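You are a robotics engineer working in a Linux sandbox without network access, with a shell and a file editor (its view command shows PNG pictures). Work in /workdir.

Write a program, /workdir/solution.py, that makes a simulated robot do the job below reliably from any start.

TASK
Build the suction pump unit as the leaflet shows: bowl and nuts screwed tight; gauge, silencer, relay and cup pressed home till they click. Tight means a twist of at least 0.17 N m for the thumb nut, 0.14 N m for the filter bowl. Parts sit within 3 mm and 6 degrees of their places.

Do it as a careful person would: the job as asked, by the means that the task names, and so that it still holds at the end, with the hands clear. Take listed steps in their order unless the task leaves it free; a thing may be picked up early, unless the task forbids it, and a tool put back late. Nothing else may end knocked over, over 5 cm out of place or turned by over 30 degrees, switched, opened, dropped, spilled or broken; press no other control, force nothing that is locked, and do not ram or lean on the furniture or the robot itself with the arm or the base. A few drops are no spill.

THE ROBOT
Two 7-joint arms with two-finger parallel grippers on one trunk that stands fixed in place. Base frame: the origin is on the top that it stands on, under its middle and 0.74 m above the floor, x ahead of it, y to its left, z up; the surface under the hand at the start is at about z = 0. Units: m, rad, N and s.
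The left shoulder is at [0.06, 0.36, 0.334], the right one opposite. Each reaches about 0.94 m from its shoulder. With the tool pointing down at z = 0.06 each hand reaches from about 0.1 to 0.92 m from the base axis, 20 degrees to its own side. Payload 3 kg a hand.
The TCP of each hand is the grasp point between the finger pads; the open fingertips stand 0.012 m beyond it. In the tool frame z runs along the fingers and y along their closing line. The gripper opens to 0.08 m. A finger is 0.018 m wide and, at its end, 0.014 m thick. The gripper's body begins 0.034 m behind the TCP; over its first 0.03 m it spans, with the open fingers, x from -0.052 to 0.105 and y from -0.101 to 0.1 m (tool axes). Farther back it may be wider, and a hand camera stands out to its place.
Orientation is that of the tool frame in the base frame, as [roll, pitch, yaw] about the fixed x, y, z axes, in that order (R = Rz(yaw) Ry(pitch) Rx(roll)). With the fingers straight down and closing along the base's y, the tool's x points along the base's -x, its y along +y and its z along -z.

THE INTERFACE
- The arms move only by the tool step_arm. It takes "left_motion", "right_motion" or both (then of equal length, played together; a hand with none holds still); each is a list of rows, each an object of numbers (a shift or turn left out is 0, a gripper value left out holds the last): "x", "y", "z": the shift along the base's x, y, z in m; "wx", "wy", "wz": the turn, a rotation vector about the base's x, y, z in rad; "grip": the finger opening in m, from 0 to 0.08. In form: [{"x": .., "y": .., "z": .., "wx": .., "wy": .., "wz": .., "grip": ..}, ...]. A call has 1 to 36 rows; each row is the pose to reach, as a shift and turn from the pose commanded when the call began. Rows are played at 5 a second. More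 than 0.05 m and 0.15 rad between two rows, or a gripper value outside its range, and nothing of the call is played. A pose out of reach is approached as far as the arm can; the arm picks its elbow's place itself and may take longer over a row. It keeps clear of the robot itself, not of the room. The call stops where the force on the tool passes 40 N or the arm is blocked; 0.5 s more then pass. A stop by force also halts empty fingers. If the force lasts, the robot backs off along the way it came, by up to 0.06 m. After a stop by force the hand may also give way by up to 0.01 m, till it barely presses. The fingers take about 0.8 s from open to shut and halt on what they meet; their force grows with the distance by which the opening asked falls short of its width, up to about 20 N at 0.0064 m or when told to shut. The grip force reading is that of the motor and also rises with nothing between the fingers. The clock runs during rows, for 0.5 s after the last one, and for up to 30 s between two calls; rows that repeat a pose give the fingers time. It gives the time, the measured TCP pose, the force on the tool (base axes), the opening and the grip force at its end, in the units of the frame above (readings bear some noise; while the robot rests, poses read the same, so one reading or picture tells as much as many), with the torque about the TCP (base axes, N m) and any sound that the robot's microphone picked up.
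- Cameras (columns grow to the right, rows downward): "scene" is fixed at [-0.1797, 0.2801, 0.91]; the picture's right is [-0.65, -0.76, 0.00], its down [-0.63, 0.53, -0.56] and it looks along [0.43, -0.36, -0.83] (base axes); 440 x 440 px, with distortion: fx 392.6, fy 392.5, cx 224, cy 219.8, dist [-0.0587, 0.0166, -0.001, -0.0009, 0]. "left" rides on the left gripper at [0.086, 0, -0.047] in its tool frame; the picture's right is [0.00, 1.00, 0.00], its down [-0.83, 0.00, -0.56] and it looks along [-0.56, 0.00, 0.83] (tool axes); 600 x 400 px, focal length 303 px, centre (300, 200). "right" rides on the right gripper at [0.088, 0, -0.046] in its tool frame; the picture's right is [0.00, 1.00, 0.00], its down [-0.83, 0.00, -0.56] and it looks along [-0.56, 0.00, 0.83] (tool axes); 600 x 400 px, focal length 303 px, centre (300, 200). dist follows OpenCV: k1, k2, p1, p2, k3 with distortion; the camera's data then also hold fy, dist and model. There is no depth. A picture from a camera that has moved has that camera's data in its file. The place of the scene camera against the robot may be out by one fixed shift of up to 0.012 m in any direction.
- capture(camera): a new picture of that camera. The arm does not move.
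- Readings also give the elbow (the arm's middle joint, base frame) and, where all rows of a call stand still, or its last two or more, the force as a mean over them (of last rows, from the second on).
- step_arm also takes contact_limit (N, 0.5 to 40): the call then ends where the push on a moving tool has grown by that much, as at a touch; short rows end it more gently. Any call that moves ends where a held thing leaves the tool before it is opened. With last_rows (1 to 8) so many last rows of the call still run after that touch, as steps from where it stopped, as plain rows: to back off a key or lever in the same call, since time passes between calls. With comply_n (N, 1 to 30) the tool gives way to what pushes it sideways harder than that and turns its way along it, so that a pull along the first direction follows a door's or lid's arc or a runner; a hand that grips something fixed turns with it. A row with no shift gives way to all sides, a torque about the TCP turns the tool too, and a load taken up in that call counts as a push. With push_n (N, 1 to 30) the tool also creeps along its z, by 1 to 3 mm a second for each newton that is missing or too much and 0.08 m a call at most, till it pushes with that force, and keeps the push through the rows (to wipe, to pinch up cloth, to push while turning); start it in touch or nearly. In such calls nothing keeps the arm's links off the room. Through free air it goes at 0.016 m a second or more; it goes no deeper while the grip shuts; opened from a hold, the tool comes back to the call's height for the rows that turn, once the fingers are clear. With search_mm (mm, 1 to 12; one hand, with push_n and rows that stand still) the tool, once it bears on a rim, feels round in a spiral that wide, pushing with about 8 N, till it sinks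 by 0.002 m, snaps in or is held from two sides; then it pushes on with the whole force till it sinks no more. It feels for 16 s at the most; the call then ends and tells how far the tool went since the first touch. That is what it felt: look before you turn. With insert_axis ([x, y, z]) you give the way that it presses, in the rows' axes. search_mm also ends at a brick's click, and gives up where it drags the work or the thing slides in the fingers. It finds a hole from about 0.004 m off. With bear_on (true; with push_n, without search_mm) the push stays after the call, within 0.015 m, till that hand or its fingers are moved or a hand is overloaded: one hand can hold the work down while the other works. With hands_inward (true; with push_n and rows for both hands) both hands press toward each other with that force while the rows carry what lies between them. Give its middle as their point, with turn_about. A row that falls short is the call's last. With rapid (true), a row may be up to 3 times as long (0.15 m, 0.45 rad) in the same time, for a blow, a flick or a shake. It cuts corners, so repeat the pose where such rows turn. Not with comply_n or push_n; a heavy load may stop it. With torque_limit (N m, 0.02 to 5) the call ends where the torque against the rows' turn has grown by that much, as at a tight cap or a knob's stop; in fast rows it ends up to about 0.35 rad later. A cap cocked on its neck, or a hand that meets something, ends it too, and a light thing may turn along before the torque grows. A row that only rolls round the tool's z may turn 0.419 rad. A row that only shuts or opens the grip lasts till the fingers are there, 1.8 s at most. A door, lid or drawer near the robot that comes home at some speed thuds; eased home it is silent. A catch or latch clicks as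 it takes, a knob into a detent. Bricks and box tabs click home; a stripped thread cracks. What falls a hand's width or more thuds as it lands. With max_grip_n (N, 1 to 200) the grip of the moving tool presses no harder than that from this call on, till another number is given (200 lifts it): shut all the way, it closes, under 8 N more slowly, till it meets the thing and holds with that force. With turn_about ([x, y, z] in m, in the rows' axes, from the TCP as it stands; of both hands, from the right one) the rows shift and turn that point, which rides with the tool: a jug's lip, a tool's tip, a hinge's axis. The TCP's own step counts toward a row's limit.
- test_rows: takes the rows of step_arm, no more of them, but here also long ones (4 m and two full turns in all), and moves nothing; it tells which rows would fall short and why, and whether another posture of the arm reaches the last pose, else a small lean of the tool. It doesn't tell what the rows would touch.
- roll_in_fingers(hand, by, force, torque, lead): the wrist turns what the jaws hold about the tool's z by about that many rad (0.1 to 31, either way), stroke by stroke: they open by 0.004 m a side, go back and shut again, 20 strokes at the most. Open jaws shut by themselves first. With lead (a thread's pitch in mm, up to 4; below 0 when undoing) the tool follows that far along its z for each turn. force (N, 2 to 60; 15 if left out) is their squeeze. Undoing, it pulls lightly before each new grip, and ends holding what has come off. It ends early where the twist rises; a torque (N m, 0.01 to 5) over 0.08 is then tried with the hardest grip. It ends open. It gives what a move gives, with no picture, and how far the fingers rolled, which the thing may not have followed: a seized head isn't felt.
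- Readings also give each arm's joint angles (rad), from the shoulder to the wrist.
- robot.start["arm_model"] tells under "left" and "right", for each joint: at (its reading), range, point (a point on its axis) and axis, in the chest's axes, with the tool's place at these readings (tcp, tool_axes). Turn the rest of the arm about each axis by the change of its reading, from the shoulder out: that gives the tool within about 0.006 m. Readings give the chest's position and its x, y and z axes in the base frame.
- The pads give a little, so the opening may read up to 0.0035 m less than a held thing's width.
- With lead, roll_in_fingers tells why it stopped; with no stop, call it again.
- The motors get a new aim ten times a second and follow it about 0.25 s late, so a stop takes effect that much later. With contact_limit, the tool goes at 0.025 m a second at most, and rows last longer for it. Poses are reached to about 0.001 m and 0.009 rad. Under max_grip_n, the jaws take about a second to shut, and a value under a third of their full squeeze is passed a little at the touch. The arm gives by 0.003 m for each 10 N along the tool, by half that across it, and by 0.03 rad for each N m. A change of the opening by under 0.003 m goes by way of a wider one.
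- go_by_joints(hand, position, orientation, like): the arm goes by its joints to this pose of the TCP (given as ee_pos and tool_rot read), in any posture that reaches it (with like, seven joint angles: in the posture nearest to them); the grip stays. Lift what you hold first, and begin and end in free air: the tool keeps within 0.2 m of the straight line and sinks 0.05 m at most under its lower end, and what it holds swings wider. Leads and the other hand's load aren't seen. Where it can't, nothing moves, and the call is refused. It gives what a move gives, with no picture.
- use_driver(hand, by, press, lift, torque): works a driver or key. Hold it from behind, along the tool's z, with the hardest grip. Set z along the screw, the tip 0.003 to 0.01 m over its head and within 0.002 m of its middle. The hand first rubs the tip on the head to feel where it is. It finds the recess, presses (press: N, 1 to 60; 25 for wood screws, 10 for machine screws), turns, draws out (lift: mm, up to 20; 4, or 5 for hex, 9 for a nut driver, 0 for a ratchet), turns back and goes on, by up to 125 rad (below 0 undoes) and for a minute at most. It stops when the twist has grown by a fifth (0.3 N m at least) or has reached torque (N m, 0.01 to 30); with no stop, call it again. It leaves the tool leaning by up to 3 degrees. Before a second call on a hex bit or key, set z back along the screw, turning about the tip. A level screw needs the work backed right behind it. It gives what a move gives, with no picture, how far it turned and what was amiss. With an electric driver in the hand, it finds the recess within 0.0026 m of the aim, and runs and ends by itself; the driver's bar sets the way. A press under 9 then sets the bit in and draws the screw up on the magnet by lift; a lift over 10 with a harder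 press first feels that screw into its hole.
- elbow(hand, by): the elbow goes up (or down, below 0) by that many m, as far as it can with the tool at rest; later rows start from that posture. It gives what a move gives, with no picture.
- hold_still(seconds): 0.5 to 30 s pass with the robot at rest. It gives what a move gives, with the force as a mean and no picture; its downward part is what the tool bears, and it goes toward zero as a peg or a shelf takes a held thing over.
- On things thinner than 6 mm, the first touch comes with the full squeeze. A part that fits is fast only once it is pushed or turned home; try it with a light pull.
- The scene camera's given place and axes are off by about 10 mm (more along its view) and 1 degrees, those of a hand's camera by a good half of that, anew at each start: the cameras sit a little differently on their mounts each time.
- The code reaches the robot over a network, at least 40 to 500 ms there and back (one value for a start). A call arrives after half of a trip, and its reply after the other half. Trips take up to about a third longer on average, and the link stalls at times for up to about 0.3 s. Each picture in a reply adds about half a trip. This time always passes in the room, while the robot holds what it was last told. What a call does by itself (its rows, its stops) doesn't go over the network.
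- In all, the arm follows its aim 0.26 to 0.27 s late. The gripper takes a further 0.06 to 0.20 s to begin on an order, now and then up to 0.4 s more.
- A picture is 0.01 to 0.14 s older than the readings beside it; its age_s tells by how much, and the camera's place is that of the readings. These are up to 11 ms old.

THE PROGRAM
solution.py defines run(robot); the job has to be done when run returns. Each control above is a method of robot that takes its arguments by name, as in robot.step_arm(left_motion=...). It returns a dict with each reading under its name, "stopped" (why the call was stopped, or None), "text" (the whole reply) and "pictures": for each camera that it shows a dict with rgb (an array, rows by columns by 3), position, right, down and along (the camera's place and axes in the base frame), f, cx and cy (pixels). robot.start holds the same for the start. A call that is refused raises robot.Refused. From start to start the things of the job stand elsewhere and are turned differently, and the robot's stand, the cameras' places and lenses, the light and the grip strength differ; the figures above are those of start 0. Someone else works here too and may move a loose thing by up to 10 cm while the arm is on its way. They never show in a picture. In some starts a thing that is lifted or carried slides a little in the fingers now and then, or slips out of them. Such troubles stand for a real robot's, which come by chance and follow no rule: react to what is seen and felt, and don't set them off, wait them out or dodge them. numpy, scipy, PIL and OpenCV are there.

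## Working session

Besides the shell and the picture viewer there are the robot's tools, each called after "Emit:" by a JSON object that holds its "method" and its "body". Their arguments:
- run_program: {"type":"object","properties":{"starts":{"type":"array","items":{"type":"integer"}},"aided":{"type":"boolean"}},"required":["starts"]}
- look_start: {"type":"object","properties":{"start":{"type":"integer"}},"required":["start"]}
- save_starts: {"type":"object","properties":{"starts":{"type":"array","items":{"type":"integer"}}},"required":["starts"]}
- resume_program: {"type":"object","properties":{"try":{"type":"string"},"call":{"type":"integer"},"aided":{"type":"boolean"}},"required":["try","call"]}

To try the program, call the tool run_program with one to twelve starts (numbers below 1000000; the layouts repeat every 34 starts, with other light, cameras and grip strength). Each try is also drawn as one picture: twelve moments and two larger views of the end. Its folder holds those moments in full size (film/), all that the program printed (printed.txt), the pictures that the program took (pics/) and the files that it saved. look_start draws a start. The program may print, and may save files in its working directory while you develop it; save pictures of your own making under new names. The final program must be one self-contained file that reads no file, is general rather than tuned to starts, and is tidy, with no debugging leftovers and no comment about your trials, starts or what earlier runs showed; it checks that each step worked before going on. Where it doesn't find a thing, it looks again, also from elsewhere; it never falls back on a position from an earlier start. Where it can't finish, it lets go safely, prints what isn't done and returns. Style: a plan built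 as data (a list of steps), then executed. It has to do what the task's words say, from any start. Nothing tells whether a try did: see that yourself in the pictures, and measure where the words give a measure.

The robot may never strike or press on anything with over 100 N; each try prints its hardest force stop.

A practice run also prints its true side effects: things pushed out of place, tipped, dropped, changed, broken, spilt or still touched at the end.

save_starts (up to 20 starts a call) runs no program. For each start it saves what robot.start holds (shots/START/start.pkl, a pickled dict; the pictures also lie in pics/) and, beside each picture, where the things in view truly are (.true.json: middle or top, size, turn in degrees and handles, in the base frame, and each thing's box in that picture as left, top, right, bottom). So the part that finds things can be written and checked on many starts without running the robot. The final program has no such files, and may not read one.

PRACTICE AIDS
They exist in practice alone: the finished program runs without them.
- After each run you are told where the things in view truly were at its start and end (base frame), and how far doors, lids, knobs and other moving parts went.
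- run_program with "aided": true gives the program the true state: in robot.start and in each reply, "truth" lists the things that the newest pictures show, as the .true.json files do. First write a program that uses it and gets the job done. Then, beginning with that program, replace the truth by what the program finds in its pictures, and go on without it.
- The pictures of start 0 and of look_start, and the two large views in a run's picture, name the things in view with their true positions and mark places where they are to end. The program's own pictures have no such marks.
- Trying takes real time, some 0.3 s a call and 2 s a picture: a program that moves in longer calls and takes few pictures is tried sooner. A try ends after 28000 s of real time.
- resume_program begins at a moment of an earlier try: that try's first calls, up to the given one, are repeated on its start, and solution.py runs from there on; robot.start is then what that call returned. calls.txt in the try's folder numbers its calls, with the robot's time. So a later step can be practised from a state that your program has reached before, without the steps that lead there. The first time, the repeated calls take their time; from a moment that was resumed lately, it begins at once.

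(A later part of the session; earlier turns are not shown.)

```bash
cd /workdir && ls && ls src && wc -l src/*.py && cat src/i_plan.py
```

```text
c0.pkl
c1.pkl
data
dev.py
dry.out
dry.sh
dry_all.out
e1.py
fake.py
keep
kin0.py
lg.sh
lib0.py
log.txt
mk.sh
o1.txt
o2.txt
pics
plot.py
prof
runs
shots
snap1
solution.py
src
src_old1
src_old2
src_old3
src_old4
src_old5
src_old6
start0
sub.py
t1.py
t10.py
t100.py
t101.py
t102.py
t103.py
t104.py
t105.py
t106.py
t107.py
t108.py
t109.py
t11.py
t110.py
t12.py
t13.py
t14.py
t15.py
t16.py
t17.py
t18.py
t19.py
t2.py
t20.py
t21.py
t22.py
t23.py
t24.py
t25.py
t26.py
t27.py
t28.py
t29.py
t3.py
t30.py
t31.py
t32.py
t33.py
t34.py
t35.py
t36.py
t37.py
t38.py
t39.py
t4.py
t40.py
t41.py
t42.py
t43.py
t44.py
t45.py
t46.py
t47.py
t48.py
t49.py
t5.py
t50.py
t51.py
t52.py
t53.py
t54.py
t55.py
t56.py
t57.py
t58.py
t59.py
t6.py
t60.py
t61.py
t62.py
t7.py
t70.py
t71.py
t72.py
t73.py
t74.py
t75.py
t76.py
t77.py
t78.py
t8.py
t80.py
t81.py
t82.py
t83.py
t84.py
t85.py
t86.py
t87.py
t88.py
t89.py
t9.py
t90.py
t91.py
t92.py
t93.py
t94.py
t95.py
t96.py
t97.py
t98.py
t99.py
top.py
truth.py
viz.py
a_geometry.py
b_shapes.py
c_arms.py
d1_edges.py
d2_colour.py
d3_find.py
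d4_room.py
e_body.py
exp0.py
f_bench.py
g_planner.py
h_skills.py
i_plan.py
kin.py
x_collect.py
x_exam.py
x_exp1.py
x_exp10.py
x_exp2.py
x_exp3.py
x_exp4.py
x_exp5.py
x_exp6.py
x_exp7.py
x_exp8.py
x_exp9.py
x_log.py
x_survey0.py
   286 src/a_geometry.py
   120 src/b_shapes.py
   322 src/c_arms.py
   185 src/d1_edges.py
   130 src/d2_colour.py
   129 src/d3_find.py
    96 src/d4_room.py
    89 src/e_body.py
    54 src/exp0.py
   374 src/f_bench.py
   387 src/g_planner.py
   426 src/h_skills.py
    35 src/i_plan.py
    73 src/kin.py
    94 src/x_collect.py
    18 src/x_exam.py
   130 src/x_exp1.py
    25 src/x_exp10.py
    55 src/x_exp2.py
    36 src/x_exp3.py
    44 src/x_exp4.py
    25 src/x_exp5.py
    24 src/x_exp6.py
   203 src/x_exp7.py
    29 src/x_exp8.py
    28 src/x_exp9.py
   192 src/x_log.py
    66 src/x_survey0.py
  3675 total
# ---------------------------------------------------------------- the job

NUT = dict(finish='screw', pitch=1, grip=15, torque=0.25)
PLAN = [
    Step('rubber pad', NEST, entry=27, rest=9, home=9, drop=10),
    Step('vacuum pump', NEST, entry=27, rest=21, home=21),
    Step('clamp plate', NEST, entry=77, rest=42.4, home=42.4, ledge=2.3),
    Step('thumb nut', STUD_A, entry=63.3, rest=53.4, home=47.4, **NUT),
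    Step('thumb nut', STUD_B, entry=63.3, rest=53.4, home=47.4, **NUT),
    Step('valve coil', VALVE, entry=81.5, rest=36.6, home=36.6),
    Step('filter element', FILTER, entry=48, rest=32.8, home=32.8),
    Step('thumb nut', VALVE, entry=81.5, rest=72.5, home=66.6, **NUT),
    Step('filter bowl', FILTER, entry=62.5, rest=31.3, home=25.4, finish='screw', pitch=2, grip=34, torque=0.22),
    Step('bronze silencer', VENT, entry=31.6, rest=19, home=15.3, finish='press'),
    Step('vacuum gauge', PORT, entry=33.3, rest=20.5, home=17.4, finish='press'),
    Step('suction cup', BARB, entry=42, rest=35.5, home=33.2, finish='press'),
    Step('relay', SOCKET, entry=24.2, rest=19.3, home=19.3, finish='press')]


def run(robot):
    fitter, left = Fitter(robot, [step.part for step in PLAN]), list(PLAN)
    try:
        fitter.persist(fitter.bench.survey)
        while left:
            fitter.carry_out(left[0])
            left.pop(0)
    except Trouble as trouble:
        print(f'Stopped: {trouble}. Not done: ' + ', '.join(step.part for step in left))
    for tidy in (fitter.set_down, partial(fitter.bench.park, 'left'), partial(fitter.bench.park, 'right')):
        try:
            tidy()
        except Trouble as trouble:
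            print(f'While clearing the hands: {trouble}.')
    if not left:
        print('The pump unit is built.')
```

```bash
cd /workdir && cat src/h_skills.py
```

```text
# ---------------------------------------------------------------- handling the parts

ATTEMPTS = 8
PATIENCE = 1500
GRIP_SPREAD = np.array([0.0007, 0.0002, 0.001, 0.015, 0.025, 0.02])


@dataclass
class Step:
    """A part that goes to a site of the chassis, and how it is made fast there.

    The heights are those of its underside, in millimetres: where it enters, where it comes to rest, and at home.
    Where the fingers have no room, it may be let go by as much as drop above its rest.
    If it halts by more than ledge above its rest, it has caught on something.
    A part with a thread is gripped at grip above its home and turned until it takes the torque.
    """
    part: str
    site: tuple
    entry: float
    rest: float
    home: float
    finish: str = 'leave'
    drop: float = 0.0
    ledge: float = np.inf
    pitch: float = 0.0
    grip: float = 0.0
    torque: float = 0.0

    def seat(self, height):
        return shift(np.array([*self.site, height]) * MM)


@dataclass
class Hold:
    """A part in a hand, a rotation of the tool at which it can be laid down, and how often it failed to go on.

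    A rough hold is good only for moving the part aside.
    """
    hand: str
    name: str
    grasp: Grasp
    lie: np.ndarray
    rough: bool = False
    failures: int = 0


class Fitter:
    """Carries out the steps, checks each, and tries again where one did not work."""

    def __init__(self, robot, parts):
        self.body = Body(robot)
        self.bench = Bench(self.body, parts)
        self.exits, self.doubted, self.staged, self.placed = {}, [], [], None

    def persist(self, action):
        """Tries something until it works, so many times and for so many seconds at most."""
        deadline = self.body.reading['clock'] + PATIENCE
        for shunned in self.bench.shunned.values():
            shunned.clear()
        for attempt in range(1, ATTEMPTS + 1):
            try:
                return action()
            except Trouble:
                self.recover()
                if attempt == ATTEMPTS or self.body.reading['clock'] > deadline:
                    raise

    def free_chassis(self):
        """Draws the chassis a little away from a foot of the robot, if the hands have no room at one of its sites."""
        bench, body = self.bench, self.body
        if foot_room(bench.chassis.pose) > FOOT_ROOM:
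            return
        goal, approach = towing(bench)
        if not approach or foot_room(goal) < foot_room(bench.chassis.pose) + 0.005:
            return
        hand, tool = approach.hand, self.hover(approach)
        self.come_down(hand, tool)
        body.grip(hand, 0)
        body.glide(hand, goal @ inv(bench.chassis.pose) @ tool, 25, 0.003)
        bench.chassis = bench.chassis.at(goal)
        body.grip(hand, approach.opening)
        self.exits[hand] = body.pose(hand)[:3, 3] + CRUISE * UP, UP
        self.withdraw(hand)
        bench.refit_chassis(bench.look_round(bench.chassis.centre, [(0.24, 0.4)] * 2))

    def carry_out(self, step):
        def go_on():
            if self.placed is None:
                self.bring(step)
            getattr(self, step.finish)(step)

        self.placed, self.body.clicked = None, False
        self.persist(go_on)

    def bring(self, step):
        """Gets a part from wherever it is on to its site, planning afresh after every move."""
        bench = self.bench
        for _ in range(10):
            if bench.held and bench.held.rough:
                self.set_down()
            part = self.held_part() if bench.held else bench.find(step.part)
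            seat = bench.chassis.pose @ step.seat(step.rest)
            moves = Planner(bench, part, seat, step.drop * MM).best(bench.held)
            if not moves and (bench.held.grasp.slant > 0.85 if bench.held else part.axis[2] < -0.5):
                moves = Planner(bench, part).best(bench.held)
            if not moves:
                self.set_down() if bench.held else self.make_room(part, seat)
            elif not bench.held:
                self.pick(part, moves[0])
            elif isinstance(moves[0], Meeting):
                self.hand_over(moves[0])
            elif self.insert(step, moves[0]):
                return
        self.set_down()
        raise Trouble(f'the {step.part} could not be brought to its site')

    def make_room(self, part, seat):
        """Moves one loose part to a free spot: the one that is wanted, or else one that is near it or near its seat."""
        bench = self.bench
        fresh = [t for t in bench.loose() if all(norm(t.centre - spot) > 0.04 for spot in self.staged)]
        focus = part.centre if part in fresh else seat[:3, 3]
        near = [t for t in fresh if norm(t.centre - focus) < 0.14]
        for lead in sorted(near, key=lambda t: norm(t.centre - focus) - t.centre[2]):
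            leads = [t for t in bench.loose() if t.name == lead.name and overlap(t, lead)]
            for thing in [part] if lead is part else bench.examine(leads[0]) if leads else ():
                if approach := Planner(bench, thing).snatching():
                    self.pick(thing, approach)
                    return self.set_down()
        self.staged.clear()
        raise Trouble(f'the hands have no room at the {part.name}')

    # ---- going in and drawing back

    def hover(self, approach):
        """Brings a hand high above one of the tool poses of an approach, and tells which pose that is."""
        bench, body, hand = self.bench, self.body, approach.hand
        bench.park(OTHER[hand])
        if not bench.held:
            body.grip(hand, approach.opening)
        k = bench.travel(hand, approach.hovers, bench.held.grasp.load if bench.held else None)
        tool, top = approach.tools[k], forward(hand, approach.hovers[k])[7, :3, 3]
        if not body.reaches(hand, tool):
            self.balk(hand, tool, 'the arm cannot go down there')
        self.exits[hand] = top, unit(top - tool[:3, 3])
        return tool

    def balk(self, hand, tool, reason):
        """Gives up a tool pose, so that the next plan takes another one if it can."""
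        way = between(self.body.pose(hand), tool, [0.3, 0.6, 1])
        self.bench.shunned[hand].append(follow(hand, self.body.joints(hand), way)[-1])
        raise Trouble(reason)

    def come_down(self, hand, tool):
        if self.body.glide(hand, shift(0.025 * self.exits[hand][1]) @ tool, 6):
            self.body.glide(hand, tool, 4, 0.003)
        if norm((self.body.pose(hand) - tool)[:3, 3]) > 0.004:
            self.balk(hand, tool, 'the hand met something on its way down')

    def withdraw(self, hand):
        """Draws a hand back the way it came in, giving way sideways if it catches."""
        if hand in self.exits:
            body, (top, way) = self.body, self.exits.pop(hand)
            pose = shift(max(0, (top - body.pose(hand)[:3, 3]) @ way) * way) @ body.pose(hand)
            if not body.glide(hand, pose, 10) and not body.glide(hand, pose, 20):
                if body.call('step_arm', **body.motion(hand, pose, 0.004), comply_n=3)['stopped']:
                    raise Trouble(f'the {hand} hand is caught')

    def recover(self):
        """Takes both hands back into free air, letting go of anything that they should not hold."""
        body, held = self.body, self.bench.held
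        for hand in list(self.exits):
            with suppress(Trouble):
                if body.reading[hand + '_grasp_force'] > 5 and not (held and held.hand == hand):
                    body.grip(hand, body.opening(hand) + 0.009)
                self.withdraw(hand)

    # ---- the part in the hand

    def held_part(self):
        held = self.bench.held
        return Thing(held.name, held.grasp.shape, self.body.pose(held.hand) @ inv(held.grasp.pose))

    def close_on(self, hand, part, tool, width=None):
        """Shuts a hand that stands at about a tool pose on a part, and tells the grasp that this gives.

        The pads centre the part; along them it stays where it was.
        """
        body, opening, rough = self.body, self.body.opening(hand), not width
        body.grip(hand, 0)
        width = width or max(body.opening(hand) + 0.001, 0.007)
        if not -0.0048 < body.opening(hand) - width < 0.003:
            body.grip(hand, opening)
            self.balk(hand, tool, f'the fingers missed the {part.name}')
        miss, points = apply(inv(body.pose(hand)), tool[:3, 3]), apply(inv(tool), part.cloud())
        pinched = points[between_pads(points), 1]
        middle = (pinched.min() + pinched.max()) / 2 if rough and len(pinched) else 0.0
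        return Grasp(part.shape, inv(part.pose) @ tool @ shift(-miss[0], middle, -miss[2]), width)

    def feel(self):
        """Checks that the part is still between the pads as it was."""
        held, opening = self.bench.held, self.body.opening(self.bench.held.hand)
        if opening < 0.002:
            self.bench.last_seen[held.name] = self.held_part().centre * [1, 1, 0]
            self.bench.held = None
            self.withdraw(held.hand)
            self.body.grip(held.hand, 0.06)
            raise Trouble(f'the {held.name} slipped out of the fingers')
        if abs(opening - held.grasp.width + 0.001) > 0.0045:
            held.grasp = Grasp(held.grasp.shape, held.grasp.pose, opening + 0.001)
            self.recover()
            self.set_down()
            raise Trouble(f'the {held.name} turned in the fingers')

    def regard(self, views):
        """Measures afresh how the part sits between the pads, and tells how far it had slid.

        The likeliest case counts most: it is as it was, it has sunk, or, as only two pictures tell, it has turned.
        """
        held, belief = self.bench.held, self.held_part()
        kind, tool = KINDS[held.name], self.body.pose(held.hand)
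        ray, closing = unit(belief.centre - views[0].eye), tool[:3, 1]
        sinking = np.outer(np.arange(0.002, 0.016, 0.0004), closing * closing[2] - UP)
        cases = [(1.15, 1, [belief.pose]), (1.08, 1.5, search(kind, views, belief.pose[None], sinking)[0])]
        if len(views) > 1:
            depth, angle = lattice(ticks(0.012, 0.002), ticks(0.65, 0.05)).T
            shifted = shift(np.outer(depth, ray)) @ about(tool[:3, 3], rotmat(np.outer(angle, closing))) @ belief.pose
            cases.append((1, 4, search(kind, views, shifted, np.outer(ticks(0.012, 0.0004), np.cross(ray, closing)), 3)[0]))
        options = []
        for credit, slack, poses in cases:
            for pose in poses:
                prior = pose, GRIP_SPREAD * [slack, 1, slack, 1, slack, 1] * (1 if views[1:] else 0.3), tool[:3, :3]
                part = fit(belief.at(pose), views, (4, 3, 2, 1.5), prior=prior)
                options.append((credit * agreement(part, views), part))
        part = max(options, key=first)[1]
        held.grasp = Grasp(part.shape, inv(part.pose) @ tool, held.grasp.width)
        return norm(part.cloud() - belief.cloud()).max()

    # ---- picking, passing and putting down

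    def pick(self, part, approach):
        bench, hand = self.bench, approach.hand
        tool, view, others = self.hover(approach), bench.snap(hand), bench.things(without=part)
        lying = part.pose, [0.003, 0.003, 0.0005, 0.02, 0.02, 0.05], np.eye(3)
        seen = fit(part, [view], occluders=others, prior=lying)
        if merit(seen, [view]) > FAINT and norm(seen.centre - part.centre) < 0.004:
            part, tool = part.at(shift(seen.centre - part.centre) @ part.pose), shift(seen.centre - part.centre) @ tool
        elif view.shows(part.centre[None], others, 20)[0] and all(norm(spot - part.centre) > 0.003 for spot in self.doubted):
            self.doubted.append(part.centre)
            bench.leads[part] = FAINT
            bench.notice(view, [part.name])
            raise Trouble(f'the {part.name} is no longer where it was')
        self.come_down(hand, tool)
        if approach.grasp:
            part = part.at(tool @ inv(approach.grasp.pose))
        grasp = self.close_on(hand, part, tool, approach.grasp and approach.grasp.width)
        bench.held = Hold(hand, part.name, grasp, tool[:3, :3], rough=not approach.grasp)
        bench.forget(part)
        self.withdraw(hand)
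        self.feel()

    def hand_over(self, meeting):
        bench, body, held = self.bench, self.body, self.bench.held
        giver, taker, grasp = held.hand, OTHER[held.hand], meeting.grasp
        bench.park(taker)
        body.grip(taker, grasp.span)
        bench.travel(giver, [meeting.giving], held.grasp.load)
        self.feel()
        bench.travel(taker, meeting.taking)
        self.exits[taker] = body.pose(taker)[:3, 3], -body.pose(taker)[:3, 2]
        body.glide(taker, self.held_part().pose @ grasp.pose @ shift(0, 0, -0.06), 6)
        self.feel()
        self.regard([bench.snap(giver), bench.snap(taker)])
        tool = self.held_part().pose @ grasp.pose
        if hands_gap((inv(held.grasp.pose) @ grasp.pose)[None], held.grasp.width, grasp.span) < 0.001:
            raise Trouble(f'the {held.name} slid too far for the other hand to take it')
        if body.reaches(taker, tool) and body.glide(taker, tool @ shift(0, 0, -0.028), 5):
            body.glide(taker, tool, 5, 0.003)
        if norm((body.pose(taker) - tool)[:3, 3]) > 0.004:
            self.balk(taker, tool, 'the hands could not meet')
        grasp = self.close_on(taker, self.held_part(), tool, grasp.width)
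        bench.held = Hold(taker, held.name, grasp, grasp.pose[:3, :3] if grasp.slant < 0.85 else DOWN)
        body.grip(giver, held.grasp.span)
        back = -body.pose(giver)[:3, 2]
        self.exits = {giver: (body.pose(giver)[:3, 3] + STANDOFF * back, back)}
        self.withdraw(giver)
        bench.park(giver)
        self.feel()

    def set_down(self):
        """Lays a held part on a free spot of the bench, from where it can be picked up anew."""
        bench, body, held = self.bench, self.body, self.bench.held
        if not held:
            return
        opening, space, options = min(held.grasp.span + 0.004, 0.08), bench.space(held.hand, bench.things()), []
        for spots, (price, rot) in product(np.array_split(bench.free_spots(held.name)[:400:4], 5), enumerate((held.lie, DOWN))):
            reach = -(np.vstack([held.grasp.load, box_points(hand_boxes(opening), 1)]) @ rot[2]).min()
            tools = frame(turn(2, HEADINGS) @ rot, spots[:, None] + (reach + 0.004) * UP).reshape(-1, 4, 4)
            costs = 4 * price + 0.1 * np.arange(len(spots)).repeat(len(HEADINGS))
            options.append(descent(space, held.grasp, tools, opening, CRUISE, costs))
            if price and any(options):
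                break
        else:
            raise Trouble(f'there is no room to put the {held.name} down')
        tool = self.hover(cheapest(options))
        if body.glide(held.hand, shift(0, 0, 0.02) @ tool, 3):
            body.glide(held.hand, shift(0, 0, -0.007) @ tool, 2, 0.0015)
        body.grip(held.hand, opening)
        self.staged.append(self.held_part().centre)
        bench.leads[self.held_part()], bench.held = 1.0, None
        self.withdraw(held.hand)

    # ---- fitting

    def insert(self, step, approach):
        """Lowers the held part on to its site, feeling round if it lands on a rim. False if it needs a new plan."""
        bench, body, hand = self.bench, self.body, approach.hand
        tool = self.hover(approach)
        seat = inv(bench.chassis.pose) @ tool @ inv(approach.grasp.pose)
        self.feel()
        views = bench.both_views(self.held_part().centre)
        self.feel()
        if max(self.regard(views), bench.refit_chassis(views, [self.held_part()])) > 0.003:
            return False
        tool, depth = bench.chassis.pose @ seat @ bench.held.grasp.pose, step.entry * MM - seat[2, 3]
        overshoot, near = 0.003 * (seat[2, 3] < (step.rest + 1) * MM), min(depth / 2, 0.008)

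        def gap():
            return 0.0 if body.clicked else self.held_part().pose[2, 3] - seat[2, 3]

        if body.glide(hand, shift((depth + 0.006) * UP) @ tool, 5):
            body.glide(hand, shift(-overshoot * UP) @ tool, 4, 0.0015)
            for before in (gap() for _ in range(3)):
                if before > min(near, step.ledge * MM):
                    body.grope(hand)
                if gap() > before - 0.002:
                    break
        self.feel()
        if gap() > near:
            bench.held.failures += 1
            self.withdraw(hand)
            if bench.held.failures > 2:
                self.set_down()
            raise Trouble(f'the {step.part} would not go on')
        for limit in (10, 18, 26) if step.finish == 'press' else ():
            if not body.clicked:
                body.nudge(hand, ((step.home - 10) * MM - self.held_part().pose[2, 3]) * UP, limit, 0.001)
        body.grip(hand, approach.opening)
        self.placed, bench.held = Thing(step.part, approach.grasp.shape, seat), None
        bench.fitted.append(self.placed)
        bench.last_seen.pop(step.part, None)
        self.withdraw(hand)
        self.measure(step, hand)
        return True

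    def measure(self, step, hand):
        """Looks at the part on its site and notes its height. If it does not sit there, it counts as loose again."""
        bench, placed = self.bench, self.placed
        views = [bench.snap(hand)]
        views += filter(None, [bench.look(apply(bench.chassis.pose, placed.centre), 0.17, 0.85, unlike=views)])
        bench.refit_chassis(views)
        site, others = bench.chassis.pose @ placed.pose, bench.assembly(without=placed)
        heights = np.arange(step.home - 3, step.entry + 2) * MM - site[2, 3]
        pose = search(KINDS[step.part], views, shift(np.outer(heights, UP)) @ site, np.zeros((1, 3)))[0][0]
        sitting = pose, [0.002, 0.002, 0.005, 0.1, 0.1, 0.1], np.eye(3)
        part = fit(placed.at(pose), views, (3, 2, 1.5), FREE, others, prior=sitting)

        def sits(thing):
            return (norm((thing.pose - site)[:2, 3]) < 0.0028 and angle_between(thing.axis, UP) < 0.09
                    and step.home - 3 < thing.pose[2, 3] / MM < step.rest + step.drop + 3)

        if agreement(part, views, others) < 0.4 or not sits(part):
            bench.fitted.remove(placed)
            bench.leads[part], self.placed = 1.0, None
            studied = bench.examine(part)
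            if not studied or not sits(part := studied[0]):
                self.body.clicked = False
                raise Trouble(f'the {step.part} does not sit on its site')
            bench.forget(part)
            bench.fitted.append(placed)
        placed.pose[2, 3], self.placed = part.pose[2, 3] if step.finish != 'leave' else step.home * MM, placed

    def leave(self, step):
        """A part that only lies in its place needs nothing more."""

    def press(self, step):
        """Presses a part home with the shut fingertips, unless it has clicked home already."""
        bench, body = self.bench, self.body
        if body.clicked:
            return
        planner = Planner(bench, self.placed, bench.chassis.pose @ step.seat(step.home))
        if not (approach := planner.from_above(self.placed.shape.corners[:, 2].max() + 0.0135, 0.002)):
            raise Trouble(f'there is no room to press the {step.part}')
        hand, tool = approach.hand, self.hover(approach)
        body.glide(hand, shift(0, 0, self.placed.pose[2, 3] - step.home * MM + 0.004) @ tool, 5)
        body.glide(hand, shift(0, 0, -0.014) @ tool, 30, 0.001)
        self.withdraw(hand)
        body.grip(hand, 0.06)
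        self.measure(step, hand)
        if not body.clicked and self.placed.pose[2, 3] / MM > step.home + 1.2:
            raise Trouble(f'the {step.part} has not clicked home')

    def screw(self, step):
        """Runs a nut or the bowl down its thread with a light grip, then turns it on till it takes its torque."""
        bench, body, width = self.bench, self.body, KINDS[step.part].holds[0][1] * MM
        planner = Planner(bench, self.placed, bench.chassis.pose @ step.seat(step.home))
        if not (plan := planner.screwing(step.grip * MM, width + 0.0075)):
            raise Trouble(f'there is no room to turn the {step.part}')
        approach, stroke = plan
        hand, tool = approach.hand, self.hover(approach)
        self.come_down(hand, tool)
        if not (stroke := next((s for s in STROKES if s <= stroke and body.reaches(hand, tool @ spin(s))), None)):
            self.balk(hand, tool, f'the wrist cannot turn the {step.part}')
        wind, squeeze = partial(body.wind, hand, tool, approach.opening), 2.5 * step.torque / width
        strokes = int(2 * np.pi * (self.placed.pose[2, 3] / MM - step.home + 2) / step.pitch / stroke) + 2
        for left in range(strokes, -1, -1):
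            if wind(stroke, width - 0.0045, 0.12) or not left:
                wind(min(stroke, 1), 0.0, 1.2 * step.torque, 0.05, squeeze)
                if tight := wind(min(stroke, 1), 0.0, step.torque, 0.05, squeeze):
                    break
                squeeze = min(1.3 * squeeze, 50)
        self.withdraw(hand)
        self.measure(step, hand)
        if not tight or self.placed.pose[2, 3] / MM > step.home + 2.5:
            raise Trouble(f'the {step.part} is not tight')
```

```bash
cd /workdir && cat src/g_planner.py
```

```text
# ---------------------------------------------------------------- choosing grasps

CRUISE = 0.105
STANDOFF = 0.12
HANDOVER_COST = 3.0
MEETING_PLACES = np.array([(0.37, 0.0, 0.22), (0.42, 0.0, 0.29), (0.46, 0.03, 0.37)])
DIAL = np.arange(24) * np.pi / 12
FOOT_ROOM = 0.15
MANIFOLD_WIDTH = 0.044
STROKES = (2.5, 1.65, 1.05, 0.5)
cost_of = attrgetter('cost')


def between_pads(points):
    return (np.abs(points[..., 0]) < 0.0105) & (points[..., 2] < 0.013)


def span_of(points, tools):
    """The opening with which the fingers pass some points freely on their way along each tool's axis."""
    points = apply(inv(tools), points)
    return 2 * np.where(between_pads(points), np.abs(points[..., 1]), 0).max(-1) + 0.009


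@dataclass(eq=False)
class Grasp:
    """How the tool holds a part: its pose in the part's frame, and the width between the pads."""
    shape: Shape
    pose: np.ndarray
    width: float
    cost: float = 0.0

    @property
    def slant(self):
        return angle_between(self.pose[:3, 2], -UP)

    @property
    def load(self):
        return apply(inv(self.pose), self.shape.corners)

    @cached_property
    def span(self):
        return max(float(span_of(self.shape.cloud, self.pose)), self.width + 0.009)


@dataclass
class Approach:
    """Ways for a hand to come down to a grasp in a straight line: tool poses, and for each the posture high above it."""
    cost: float
    hand: str
    grasp: Grasp
    opening: float
    tools: list
    hovers: list


@dataclass
class Meeting:
    """A way to pass a part: the giver's posture, the taker's postures before it closes in, and the taker's grasp."""
    cost: float
    giving: np.ndarray
    taking: list
    grasp: Grasp


@cache
def grasps(kind):
    """The grasps that a kind of part allows, from above, aslant, from the side and from below."""
    found = []
    for (rank, (height, width, *phase)), slant, depth in product(enumerate(kind.holds), range(-165, 181, 15), (1, 4, 7)):
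        pose = spin(np.radians(sum(phase))) @ frame(turn(1, np.radians(slant)) @ DOWN, height * MM * UP)
        grasp = Grasp(kind.shape, pose @ shift(0, 0, -depth * MM), width * MM, 0.2 * rank + 0.03 * depth)
        points, boxes = apply(inv(grasp.pose), kind.shape.cloud), hand_boxes(grasp.width + 0.002)
        deeper = np.vstack([points, points - 0.0015 * UP])
        if box_distance(boxes, deeper).min() > 0 and box_distance(boxes[:len(PALM_BOXES)], points).min() > 0.007:
            found.append(grasp)
    return found


def spins(kind, count=24):
    """The turns about its axis that leave a part looking the same."""
    count = kind.sides or count
    return spin(np.arange(count) * 2 * np.pi / count)


def pinch(gaps, least, ample=0.008):
    """The cost of going through narrow gaps."""
    return np.where(gaps > least, 1.5 * np.maximum(0, 1 - gaps / ample) ** 2, np.inf)


def rise_from(bottom):
    return max(0.05, CRUISE - bottom)


def descent(space, grasp, tools, opening, rise, costs=0.0, ways=UP, turning=0.0, least=0.0008):
    """The best approach to any of some tool poses, with room to roll on by so much there; None if there is none.

    The way of each pose is how the hand shifts, on drawing back, for each metre that it rises.
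    """
    costs, ways = costs + space.stigma(tools), ways + np.zeros((len(tools), 3))
    wrists = apply(tools, [[0, 0, -0.207]])[:, 0] - BASES[space.hand] - 0.334 * UP
    gaps = np.where(np.isfinite(costs) & (norm(wrists) < 0.83), 1.0, -1.0)
    for height in (0, 0.012, 0.03, 0.06, rise):
        live = np.flatnonzero(gaps > least)
        if len(live):
            gaps[live] = np.minimum(gaps[live], space.hand_gap(shift(height * ways[live]) @ tools[live], opening, reach=0.008))
    costs = costs + pinch(gaps, least)
    live = np.argsort(costs)[:min(300, np.isfinite(costs).sum())]
    which, q = space.solutions(tools[live])
    which, found = live[which], []
    prices = np.where(q[:, 6] + turning < space.limits[1, 6] - 0.04, costs[which], np.inf)
    for cost, k, posture in space.choices(which, q, prices, 16):
        line = follow(space.hand, posture, shift(np.outer([0.33, 0.67, 1], rise * ways[k])) @ tools[k])
        rolled = follow(space.hand, posture + turning * np.eye(7)[6], tools[k] @ spin(np.arange(turning, -0.01, -0.3)))
        if space.allows(np.vstack([line, rolled])):
            whirl = min(5, (np.abs(np.diff(line, axis=0, prepend=[posture])).max() / 0.25) ** 3)
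            found.append((cost + whirl + max(0, space.strain(line[-1]) - space.strain(posture)), tools[k], line[-1]))
        if len(found) > 3 and cost > min(map(first, found)):
            break
    if not found:
        return None
    costs, tools, hovers = zip(*[one for one in sorted(found, key=first) if one[0] < min(map(first, found)) + 3])
    return Approach(costs[0], space.hand, grasp, opening, tools, hovers)


def cheapest(options):
    return min(filter(None, options), key=cost_of, default=None)


@cache
def fine_hand_model(opening):
    fingers, rest = hand_boxes(opening, fingers_only=True), np.reshape(PALM_BOXES + WRIST_BOXES, (-1, 3, 2)) * MM
    return np.vstack([fingers, rest]), np.vstack([box_points(fingers, 0.003), box_points(rest, 0.01)])


def hands_gap(poses, opening, other_opening):
    """The least room between a hand and the other one at some poses in its tool frame."""
    (boxes, points), (other_boxes, other_points) = (fine_hand_model(round(o, 3)) for o in (opening, other_opening))
    return min(box_distance(boxes, apply(poses, other_points)).min(),
               box_distance(other_boxes, apply(inv(poses), points)).min())


@cache
def mates(kind, held, wanted):
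    """The spins of a grasp by which a second hand can take a held part, the best first, each with its cost."""
    found, backs = [], shift(np.outer([0, 0.008, 0.016, 0.028, 0.045, 0.07], UP))
    for pose in spins(kind, 4) @ wanted.pose:
        relative = inv(held.pose) @ pose
        if relative[2, 2] < 0.4 and (gap := hands_gap(relative[None], held.width, wanted.span)) > 0.002:
            gap = min(gap, hands_gap(relative @ inv(backs), held.width, wanted.span),
                      hands_gap(backs @ relative, held.span, wanted.width))
            if gap > 0.002:
                found.append((2 * pinch(gap, 0.002) + 0.3 * abs(relative[1, 1]), Grasp(kind.shape, pose, wanted.width)))
    return sorted(found, key=first)


def foot_room(poses):
    """How far the nearest site of the chassis is from the robot's feet, at each of some poses."""
    sites = apply(poses, np.c_[[STUD_A, SOCKET, BARB, VALVE], np.zeros(4)] * MM)
    return norm(sites[..., None, :2] - FOOT_LINES[:, :2]).min((-1, -2))


def towing(bench):
    """A free pose nearby that gives the chassis more room from the feet, and an approach for drawing it there."""
    chassis, moves = bench.chassis, lattice(ticks(0.06, 0.005), ticks(0.06, 0.005), ticks(0.4, 0.05))
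    poses = shift(moves * [1, 1, 0]) @ chassis.pose @ spin(moves[:, 2])
    costs = np.maximum(0, FOOT_ROOM + 0.018 - foot_room(poses)) + 0.3 * norm(moves * [1, 1, 0.08])
    others, sole = [t for t in bench.things() if t is not chassis], chassis.shape.cloud[chassis.shape.cloud[:, 2] < MM][::5]
    goal = next((pose for pose in poses[np.argsort(costs)[:1500]]
                 if all(t.distance(apply(pose, sole)).min() > 0.004 for t in others + bench.furniture)), chassis.pose)
    along, side = lattice((-0.07, -0.05, -0.03, 0.03, 0.05), (0, np.pi)).T
    grips = frame(turn(2, side) @ DOWN, np.outer(along, [1, 0, 0]) + [0, PORT[1] * MM, 0.023])
    options = []
    for hand in HANDS:
        costs = 20 * np.abs(along) + pinch(bench.space(hand, others).hand_gap(goal @ grips, MANIFOLD_WIDTH), 0.002)
        space = bench.space(hand, bench.things())
        options.append(descent(space, None, chassis.pose @ grips, MANIFOLD_WIDTH + 0.01, CRUISE, costs))
    return goal, cheapest(options)


class Planner:
    """Finds the best chain of grasps that takes a part to its seat: in one hand, or passed once or twice.

    Without a seat, the chain only has to end with the part upright in a hand.
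    """

    def __init__(self, bench, part, seat=None, drop=0.0):
        self.bench, self.part, self.seat, self.drop, self.kind = bench, part, seat, drop, KINDS[part.name]
        self.others = bench.things(without=part)
        for name in ('space', 'picking', 'seating', 'meeting'):
            setattr(self, name, cache(getattr(self, name)))

    def space(self, hand, with_part=None):
        """A hand's surroundings, with the part where it lies, in its seat, or left out."""
        part = self.part.at(self.seat) if with_part == 'seated' else self.part
        return self.bench.space(hand, self.others + [part] * bool(with_part))

    def pick_poses(self, grasp):
        """The tool poses of a grasp on the loose part that do not lean too far, and the cost of each lean."""
        poses = [self.part.pose]
        if self.kind.flips and abs(self.part.axis[2]) < 0.5:
            poses.append(flipped(self.part).pose)
        if not self.kind.sides:
            poses = [pose @ spin(np.arctan2(pose[2, 1], pose[2, 0])) for pose in poses]
        tools = np.vstack([pose @ spins(self.kind) @ grasp.pose for pose in poses])
        lean, skew = angle_between(tools[:, :3, 2], -UP), np.abs(tools[:, 2, 1])
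        fair = (lean < 0.9) & (skew < 0.55)
        return tools[fair], (lean[fair] / 0.6) ** 2 + 2 * skew[fair] ** 2

    def picking(self, hand, grasp):
        tools, costs = self.pick_poses(grasp)
        space, rise = self.space(hand, 'lying'), rise_from(self.part.bottom)
        wide = descent(space, grasp, tools, min(grasp.span + 0.008, 0.08), rise, costs)
        if wide and wide.cost < costs.min() + 0.9:
            return wide
        return cheapest([wide, descent(space, grasp, tools, grasp.span - 0.001, rise, costs + 0.1)])

    def seating(self, hand, grasp):
        if self.seat is None:
            return Approach(0.0, hand, grasp, grasp.span, [], []) if grasp.slant < 0.1 else None
        options = []
        for drop in {0.0, self.drop}:
            tools = shift(drop * UP) @ self.seat @ spins(self.kind) @ grasp.pose
            shut = self.space(hand).hand_gap(tools, grasp.width, reach=0.002)
            costs = np.where(shut > 0.0008, (grasp.slant / 0.52) ** 2 + 150 * drop, np.inf)
            rise = rise_from(self.seat[2, 3] + drop)
            options.append(descent(self.space(hand, 'seated'), grasp, tools, grasp.span - 0.002, rise, costs))
        return cheapest(options)

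    def rough_poses(self, height, yaw, lean, skew, depth, aside):
        """Tool poses with a point of the part's axis between the pads, their openings, and what lean and misfit cost.

        Where the hand stands aside, one finger rakes the part to the middle as it shuts.
        """
        rots = turn(2, yaw) @ turn(1, lean) @ turn(0, skew) @ DOWN
        closing = np.abs(rots[:, :, 1] @ self.part.pose[:3, :3])
        square = closing.max(1) if self.kind.sides else np.maximum(closing[:, 2], norm(closing[:, :2]))
        on_flats = self.kind.flips & ((closing[:, 2] > 0.7) | bool(self.kind.sides))
        spare = 0.2 * np.ptp(self.part.shape.corners, axis=0).min() * on_flats * (depth / 0.0095) ** 2
        inset = np.c_[np.tanh(9 * rots[:, 2, 0]) * (depth - 0.003), aside, -depth - spare]
        tools = frame(rots, apply(self.part.pose, np.outer(height, UP))) @ shift(inset)
        spans = np.hstack([span_of(self.part.cloud(), some) for some in np.array_split(tools, 20)])
        costs = (np.arccos(square.clip(0, 1)) / 0.35) ** 2 + (lean / 0.7) ** 2 + 4 * skew ** 2 + (depth / 0.007) ** 3
        off_middle = np.abs(height / self.part.shape.middle[2] - 1)
        return tools, np.ceil(spans / 0.004) * 0.004, costs + np.abs(aside) / 0.015 + 2 * off_middle ** 3

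    def ways_out(self, tools):
        """Upright and slanting ways to draw the part out: each one's tool pose, its shift per rise, and its cost."""
        which, veer = lattice(range(len(tools)), (0, 0.45, -0.45, 0.85, -0.85)).T
        sides = tools[which.astype(int), :3, 1]
        ways = np.einsum('nij,nj->ni', rotmat(veer[:, None] * sides), UP - sides * sides[:, 2:])
        ways, cloud = ways / ways[:, 2:], self.part.cloud()
        passed = cloud[::len(cloud) // 80] + np.multiply.outer([0.012, 0.025, 0.04, 0.06], ways)[:, :, None]
        room = cKDTree(self.space('right').points).query(passed, distance_upper_bound=0.004)[0].min((0, 2))
        return which.astype(int), ways, np.where((room < 0.004) & (veer != 0), np.inf, veer ** 2)

    def snatching(self):
        """The best rough pick, good only for moving the part aside, or None.

        The search breeds from its near misses, and puts up with less and less room as it goes on.
        """
        part, best = self.part, None
        spaces = [self.space(hand, 'lying') for hand in HANDS]
        random = np.random.default_rng(int(self.bench.body.reading['clock']))
        middle, heights = part.shape.middle[2], [hold[0] * MM for hold in self.kind.holds[:2]]
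        heights = [middle, heights[1], 2 * middle - heights[1]] if self.kind.flips and heights[1:] else [middle, *heights]
        heading = np.arctan2(*part.pose[1::-1, 2 if abs(part.axis[2]) < 0.95 else 0])
        trials = lattice(heights, heading + DIAL, ticks(1.3, 0.26), (0, 0.25, -0.25), (0.003, 0.007, 0.0093), [0])
        bounds = np.array([(min(heights) - middle / 4, heading, -1.4, -0.5, 0.002, -0.03),
                           (max(heights) + middle / 4, heading + 6.5, 1.4, 0.5, 0.0095, 0.03)])
        for generation, least in enumerate(np.linspace(0.001, -0.0008, 14)):
            tools, openings, costs = self.rough_poses(*trials.T)
            gaps, slack = np.full((2, len(tools)), -1.0)
            for opening in np.unique(openings[openings < 0.081]):
                live = np.flatnonzero((openings == opening) & (costs < (best.cost - 0.3 if best else 11)))
                gaps[live] = spaces[0].hand_gap(tools[live], opening, reach=0.008)
            live = np.argsort(0.0003 * costs - gaps.clip(None, 0.004))[:min(1000, (gaps > -1).sum())]
            room = np.max([space.arm_room(tools[live]) for space in spaces], 0)
            slack[live] = np.minimum(gaps[live] - least, (room - 0.012) / 2)
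            for opening, space in product(np.unique(openings[slack > 0]), spaces):
                live = np.flatnonzero((openings == opening) & (slack > 0))
                live = live[np.argsort(costs[live])[:100]]
                which, ways, prices = self.ways_out(tools[live])
                best = cheapest([best, descent(space, None, tools[live[which]], opening, rise_from(part.bottom),
                                               costs[live[which]] + prices, ways, least=least)])
            if best and best.cost < 4 + generation:
                break
            fittest = np.argsort(0.0002 * costs - slack)
            niches = np.unique(np.rint(trials[fittest, 1:3] / 0.4), axis=0, return_index=True)[1]
            trials = trials[np.r_[fittest[:30], fittest[np.sort(niches)[:30]]]].repeat(25, 0)
            trials += random.normal(0, (0.002, 0.1, 0.08, 0.06, 0.001, 0.005), trials.shape) * random.random((len(trials), 1))
            trials = np.vstack([trials.clip(*bounds), random.uniform(*bounds, (3000, 6))])
        return best

    def meeting(self, giver, held, wanted):
        taker, side = OTHER[giver], 1 if giver == 'right' else -1
        for price, grasp in mates(self.kind, held, wanted)[:2]:
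            relative = inv(held.pose) @ grasp.pose
            across = unit(UP - relative[:3, 2])
            ahead = unit(np.cross(across, np.cross(UP + relative[:3, 2] + [1e-3, 0, 0], across)))
            level = np.diag([-side, side, -1]) @ np.array([np.cross(across, ahead), across, ahead])
            place, yaw, roll, pitch = lattice(range(len(MEETING_PLACES)), (0, 0.45, -0.45), (0, 0.4, -0.4), HEADINGS).T
            givers = frame(turn(2, yaw) @ turn(0, roll) @ turn(1, pitch) @ level, MEETING_PLACES[place.astype(int)])
            fair = np.flatnonzero(np.maximum(givers[:, 2, 2], (givers @ relative)[:, 2, 2]) < 0.2)
            costs = 0.2 * place[fair]
            for hand, tools in ((giver, givers[fair]), (taker, givers[fair] @ relative @ shift(0, 0, -STANDOFF))):
                which, q = self.space(hand).solutions(tools, 0.35)
                least = np.full(len(fair), np.inf)
                np.minimum.at(least, which, self.space(hand).strain(q))
                costs += least
            for k in np.argsort(costs)[:12]:
                if postures := self.meeting_postures(giver, held, givers[fair[k]], givers[fair[k]] @ relative):
                    return Meeting(price + costs[k] / 2, *postures, grasp)
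        return None

    def meeting_postures(self, giver, held, giving, taking):
        """Postures from which the giver can draw back and the taker can close in, or None."""
        postures = [None]
        for hand, start, way in ((giver, giving, -STANDOFF), (OTHER[giver], taking @ shift(0, 0, -STANDOFF), STANDOFF)):
            space = self.bench.space(hand, self.others, postures[0], transit=True)
            alone = self.bench.space(hand, self.others, transit=True)
            line = start @ shift(np.outer([0, 0.33, 0.67, 1], way * UP))
            if space.hand_gap(line[:1], 0.06)[0] < 0.015 or alone.hand_gap(line, 0.06, held.load).min() < 0.015:
                return None
            lines = [follow(hand, q, line) for _, _, q in space.choices(*space.solutions(line[:1]), 0, 4, 0.025)]
            postures = [q[0] for q in lines if alone.allows(q)]
            if not postures:
                return None
            if hand == giver:
                offered = postures[0]
        return offered, postures

    def chains(self, held):
        """Each hand that may begin, with the grasps that follow one another and the least that they cost."""
        every = grasps(self.kind)
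        upright = [g for g in every if g.slant < 0.3]
        sideways = [g for g in every if round(np.degrees(g.slant)) in (90, 135, 180)]
        tails = [()] + [(g,) for g in upright] + [(a, b) for a in sideways for b in upright if b.slant < 0.1]
        prices = [sum(g.cost + HANDOVER_COST for g in tail) + sum((g.slant / 0.52) ** 2 for g in tail[-1:]) for tail in tails]
        if held:
            starts = [(0, held.hand, held.grasp)]
        else:
            starts = [(g.cost + costs.min(), hand, g) for g in every if len(costs := self.pick_poses(g)[1]) for hand in HANDS]
        return sorted(((cost + (price if tail else (slant / 0.52) ** 2), hand, (grasp, *tail))
                       for cost, hand, grasp in starts for slant in [grasp.slant]
                       for price, tail in zip(prices, tails) if tail or slant < 0.85), key=first)

    def best(self, held=None):
        """The moves of the cheapest chain, if any: a pick unless the part is held, the meetings, and the seating."""
        best, least = None, np.inf
        for bound, hand, chain in self.chains(held):
            if bound + 1.0 >= least:
                break
            hands = [hand, OTHER[hand], hand][:len(chain)]
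            passes = list(zip(hands, chain, chain[1:]))
            if not (last := self.seating(hands[-1], chain[-1])) or not (held or self.picking(hand, chain[0])):
                continue
            moves = [] if held else [self.picking(hand, chain[0])]
            cost = sum(m.cost for m in moves + [last]) + sum(g.cost for g in chain) + HANDOVER_COST * len(passes)
            if cost + 0.5 >= least or not all(mates(self.kind, a, b) for _, a, b in passes):
                continue
            if cost + sum(mates(self.kind, a, b)[0][0] + 0.8 for _, a, b in passes) < least:
                meetings = [self.meeting(*one) for one in passes]
                if all(meetings) and (cost := cost + sum(m.cost for m in meetings)) < least:
                    best, least = moves + meetings + [last], cost
        return best

    def from_above(self, height, opening, turning=0.0):
        """The best approach to a height on the seated part's axis, with room to turn the hand by so much; or None."""
        options, grasp = [], Grasp(self.kind.shape, frame(DOWN, height * UP), opening)
        for hand in HANDS:
            space, tools = self.space(hand), self.seat @ spin(DIAL) @ grasp.pose
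            gaps = space.hand_gap(tools, opening, reach=0.008)
            swept = np.min([np.roll(gaps, k) for k in range(int(np.ceil(turning / 0.265)) + 1)], 0)
            rise = rise_from(tools[0, 2, 3] - 0.02)
            options.append(descent(space, grasp, tools, opening, rise, pinch(swept, 0.0003), turning=turning))
        return cheapest(options)

    def screwing(self, height, opening):
        """The best approach for turning the seated part and the stroke that it leaves room for, or None."""
        options = []
        for price, (lift, stroke) in enumerate(product((0, 0.003), STROKES)):
            if all(price + 0.5 < option[0] for option in options):
                if approach := self.from_above(height + lift, opening, stroke):
                    options.append((price + approach.cost, approach, stroke))
        return min(options, key=first)[1:] if options else None
```

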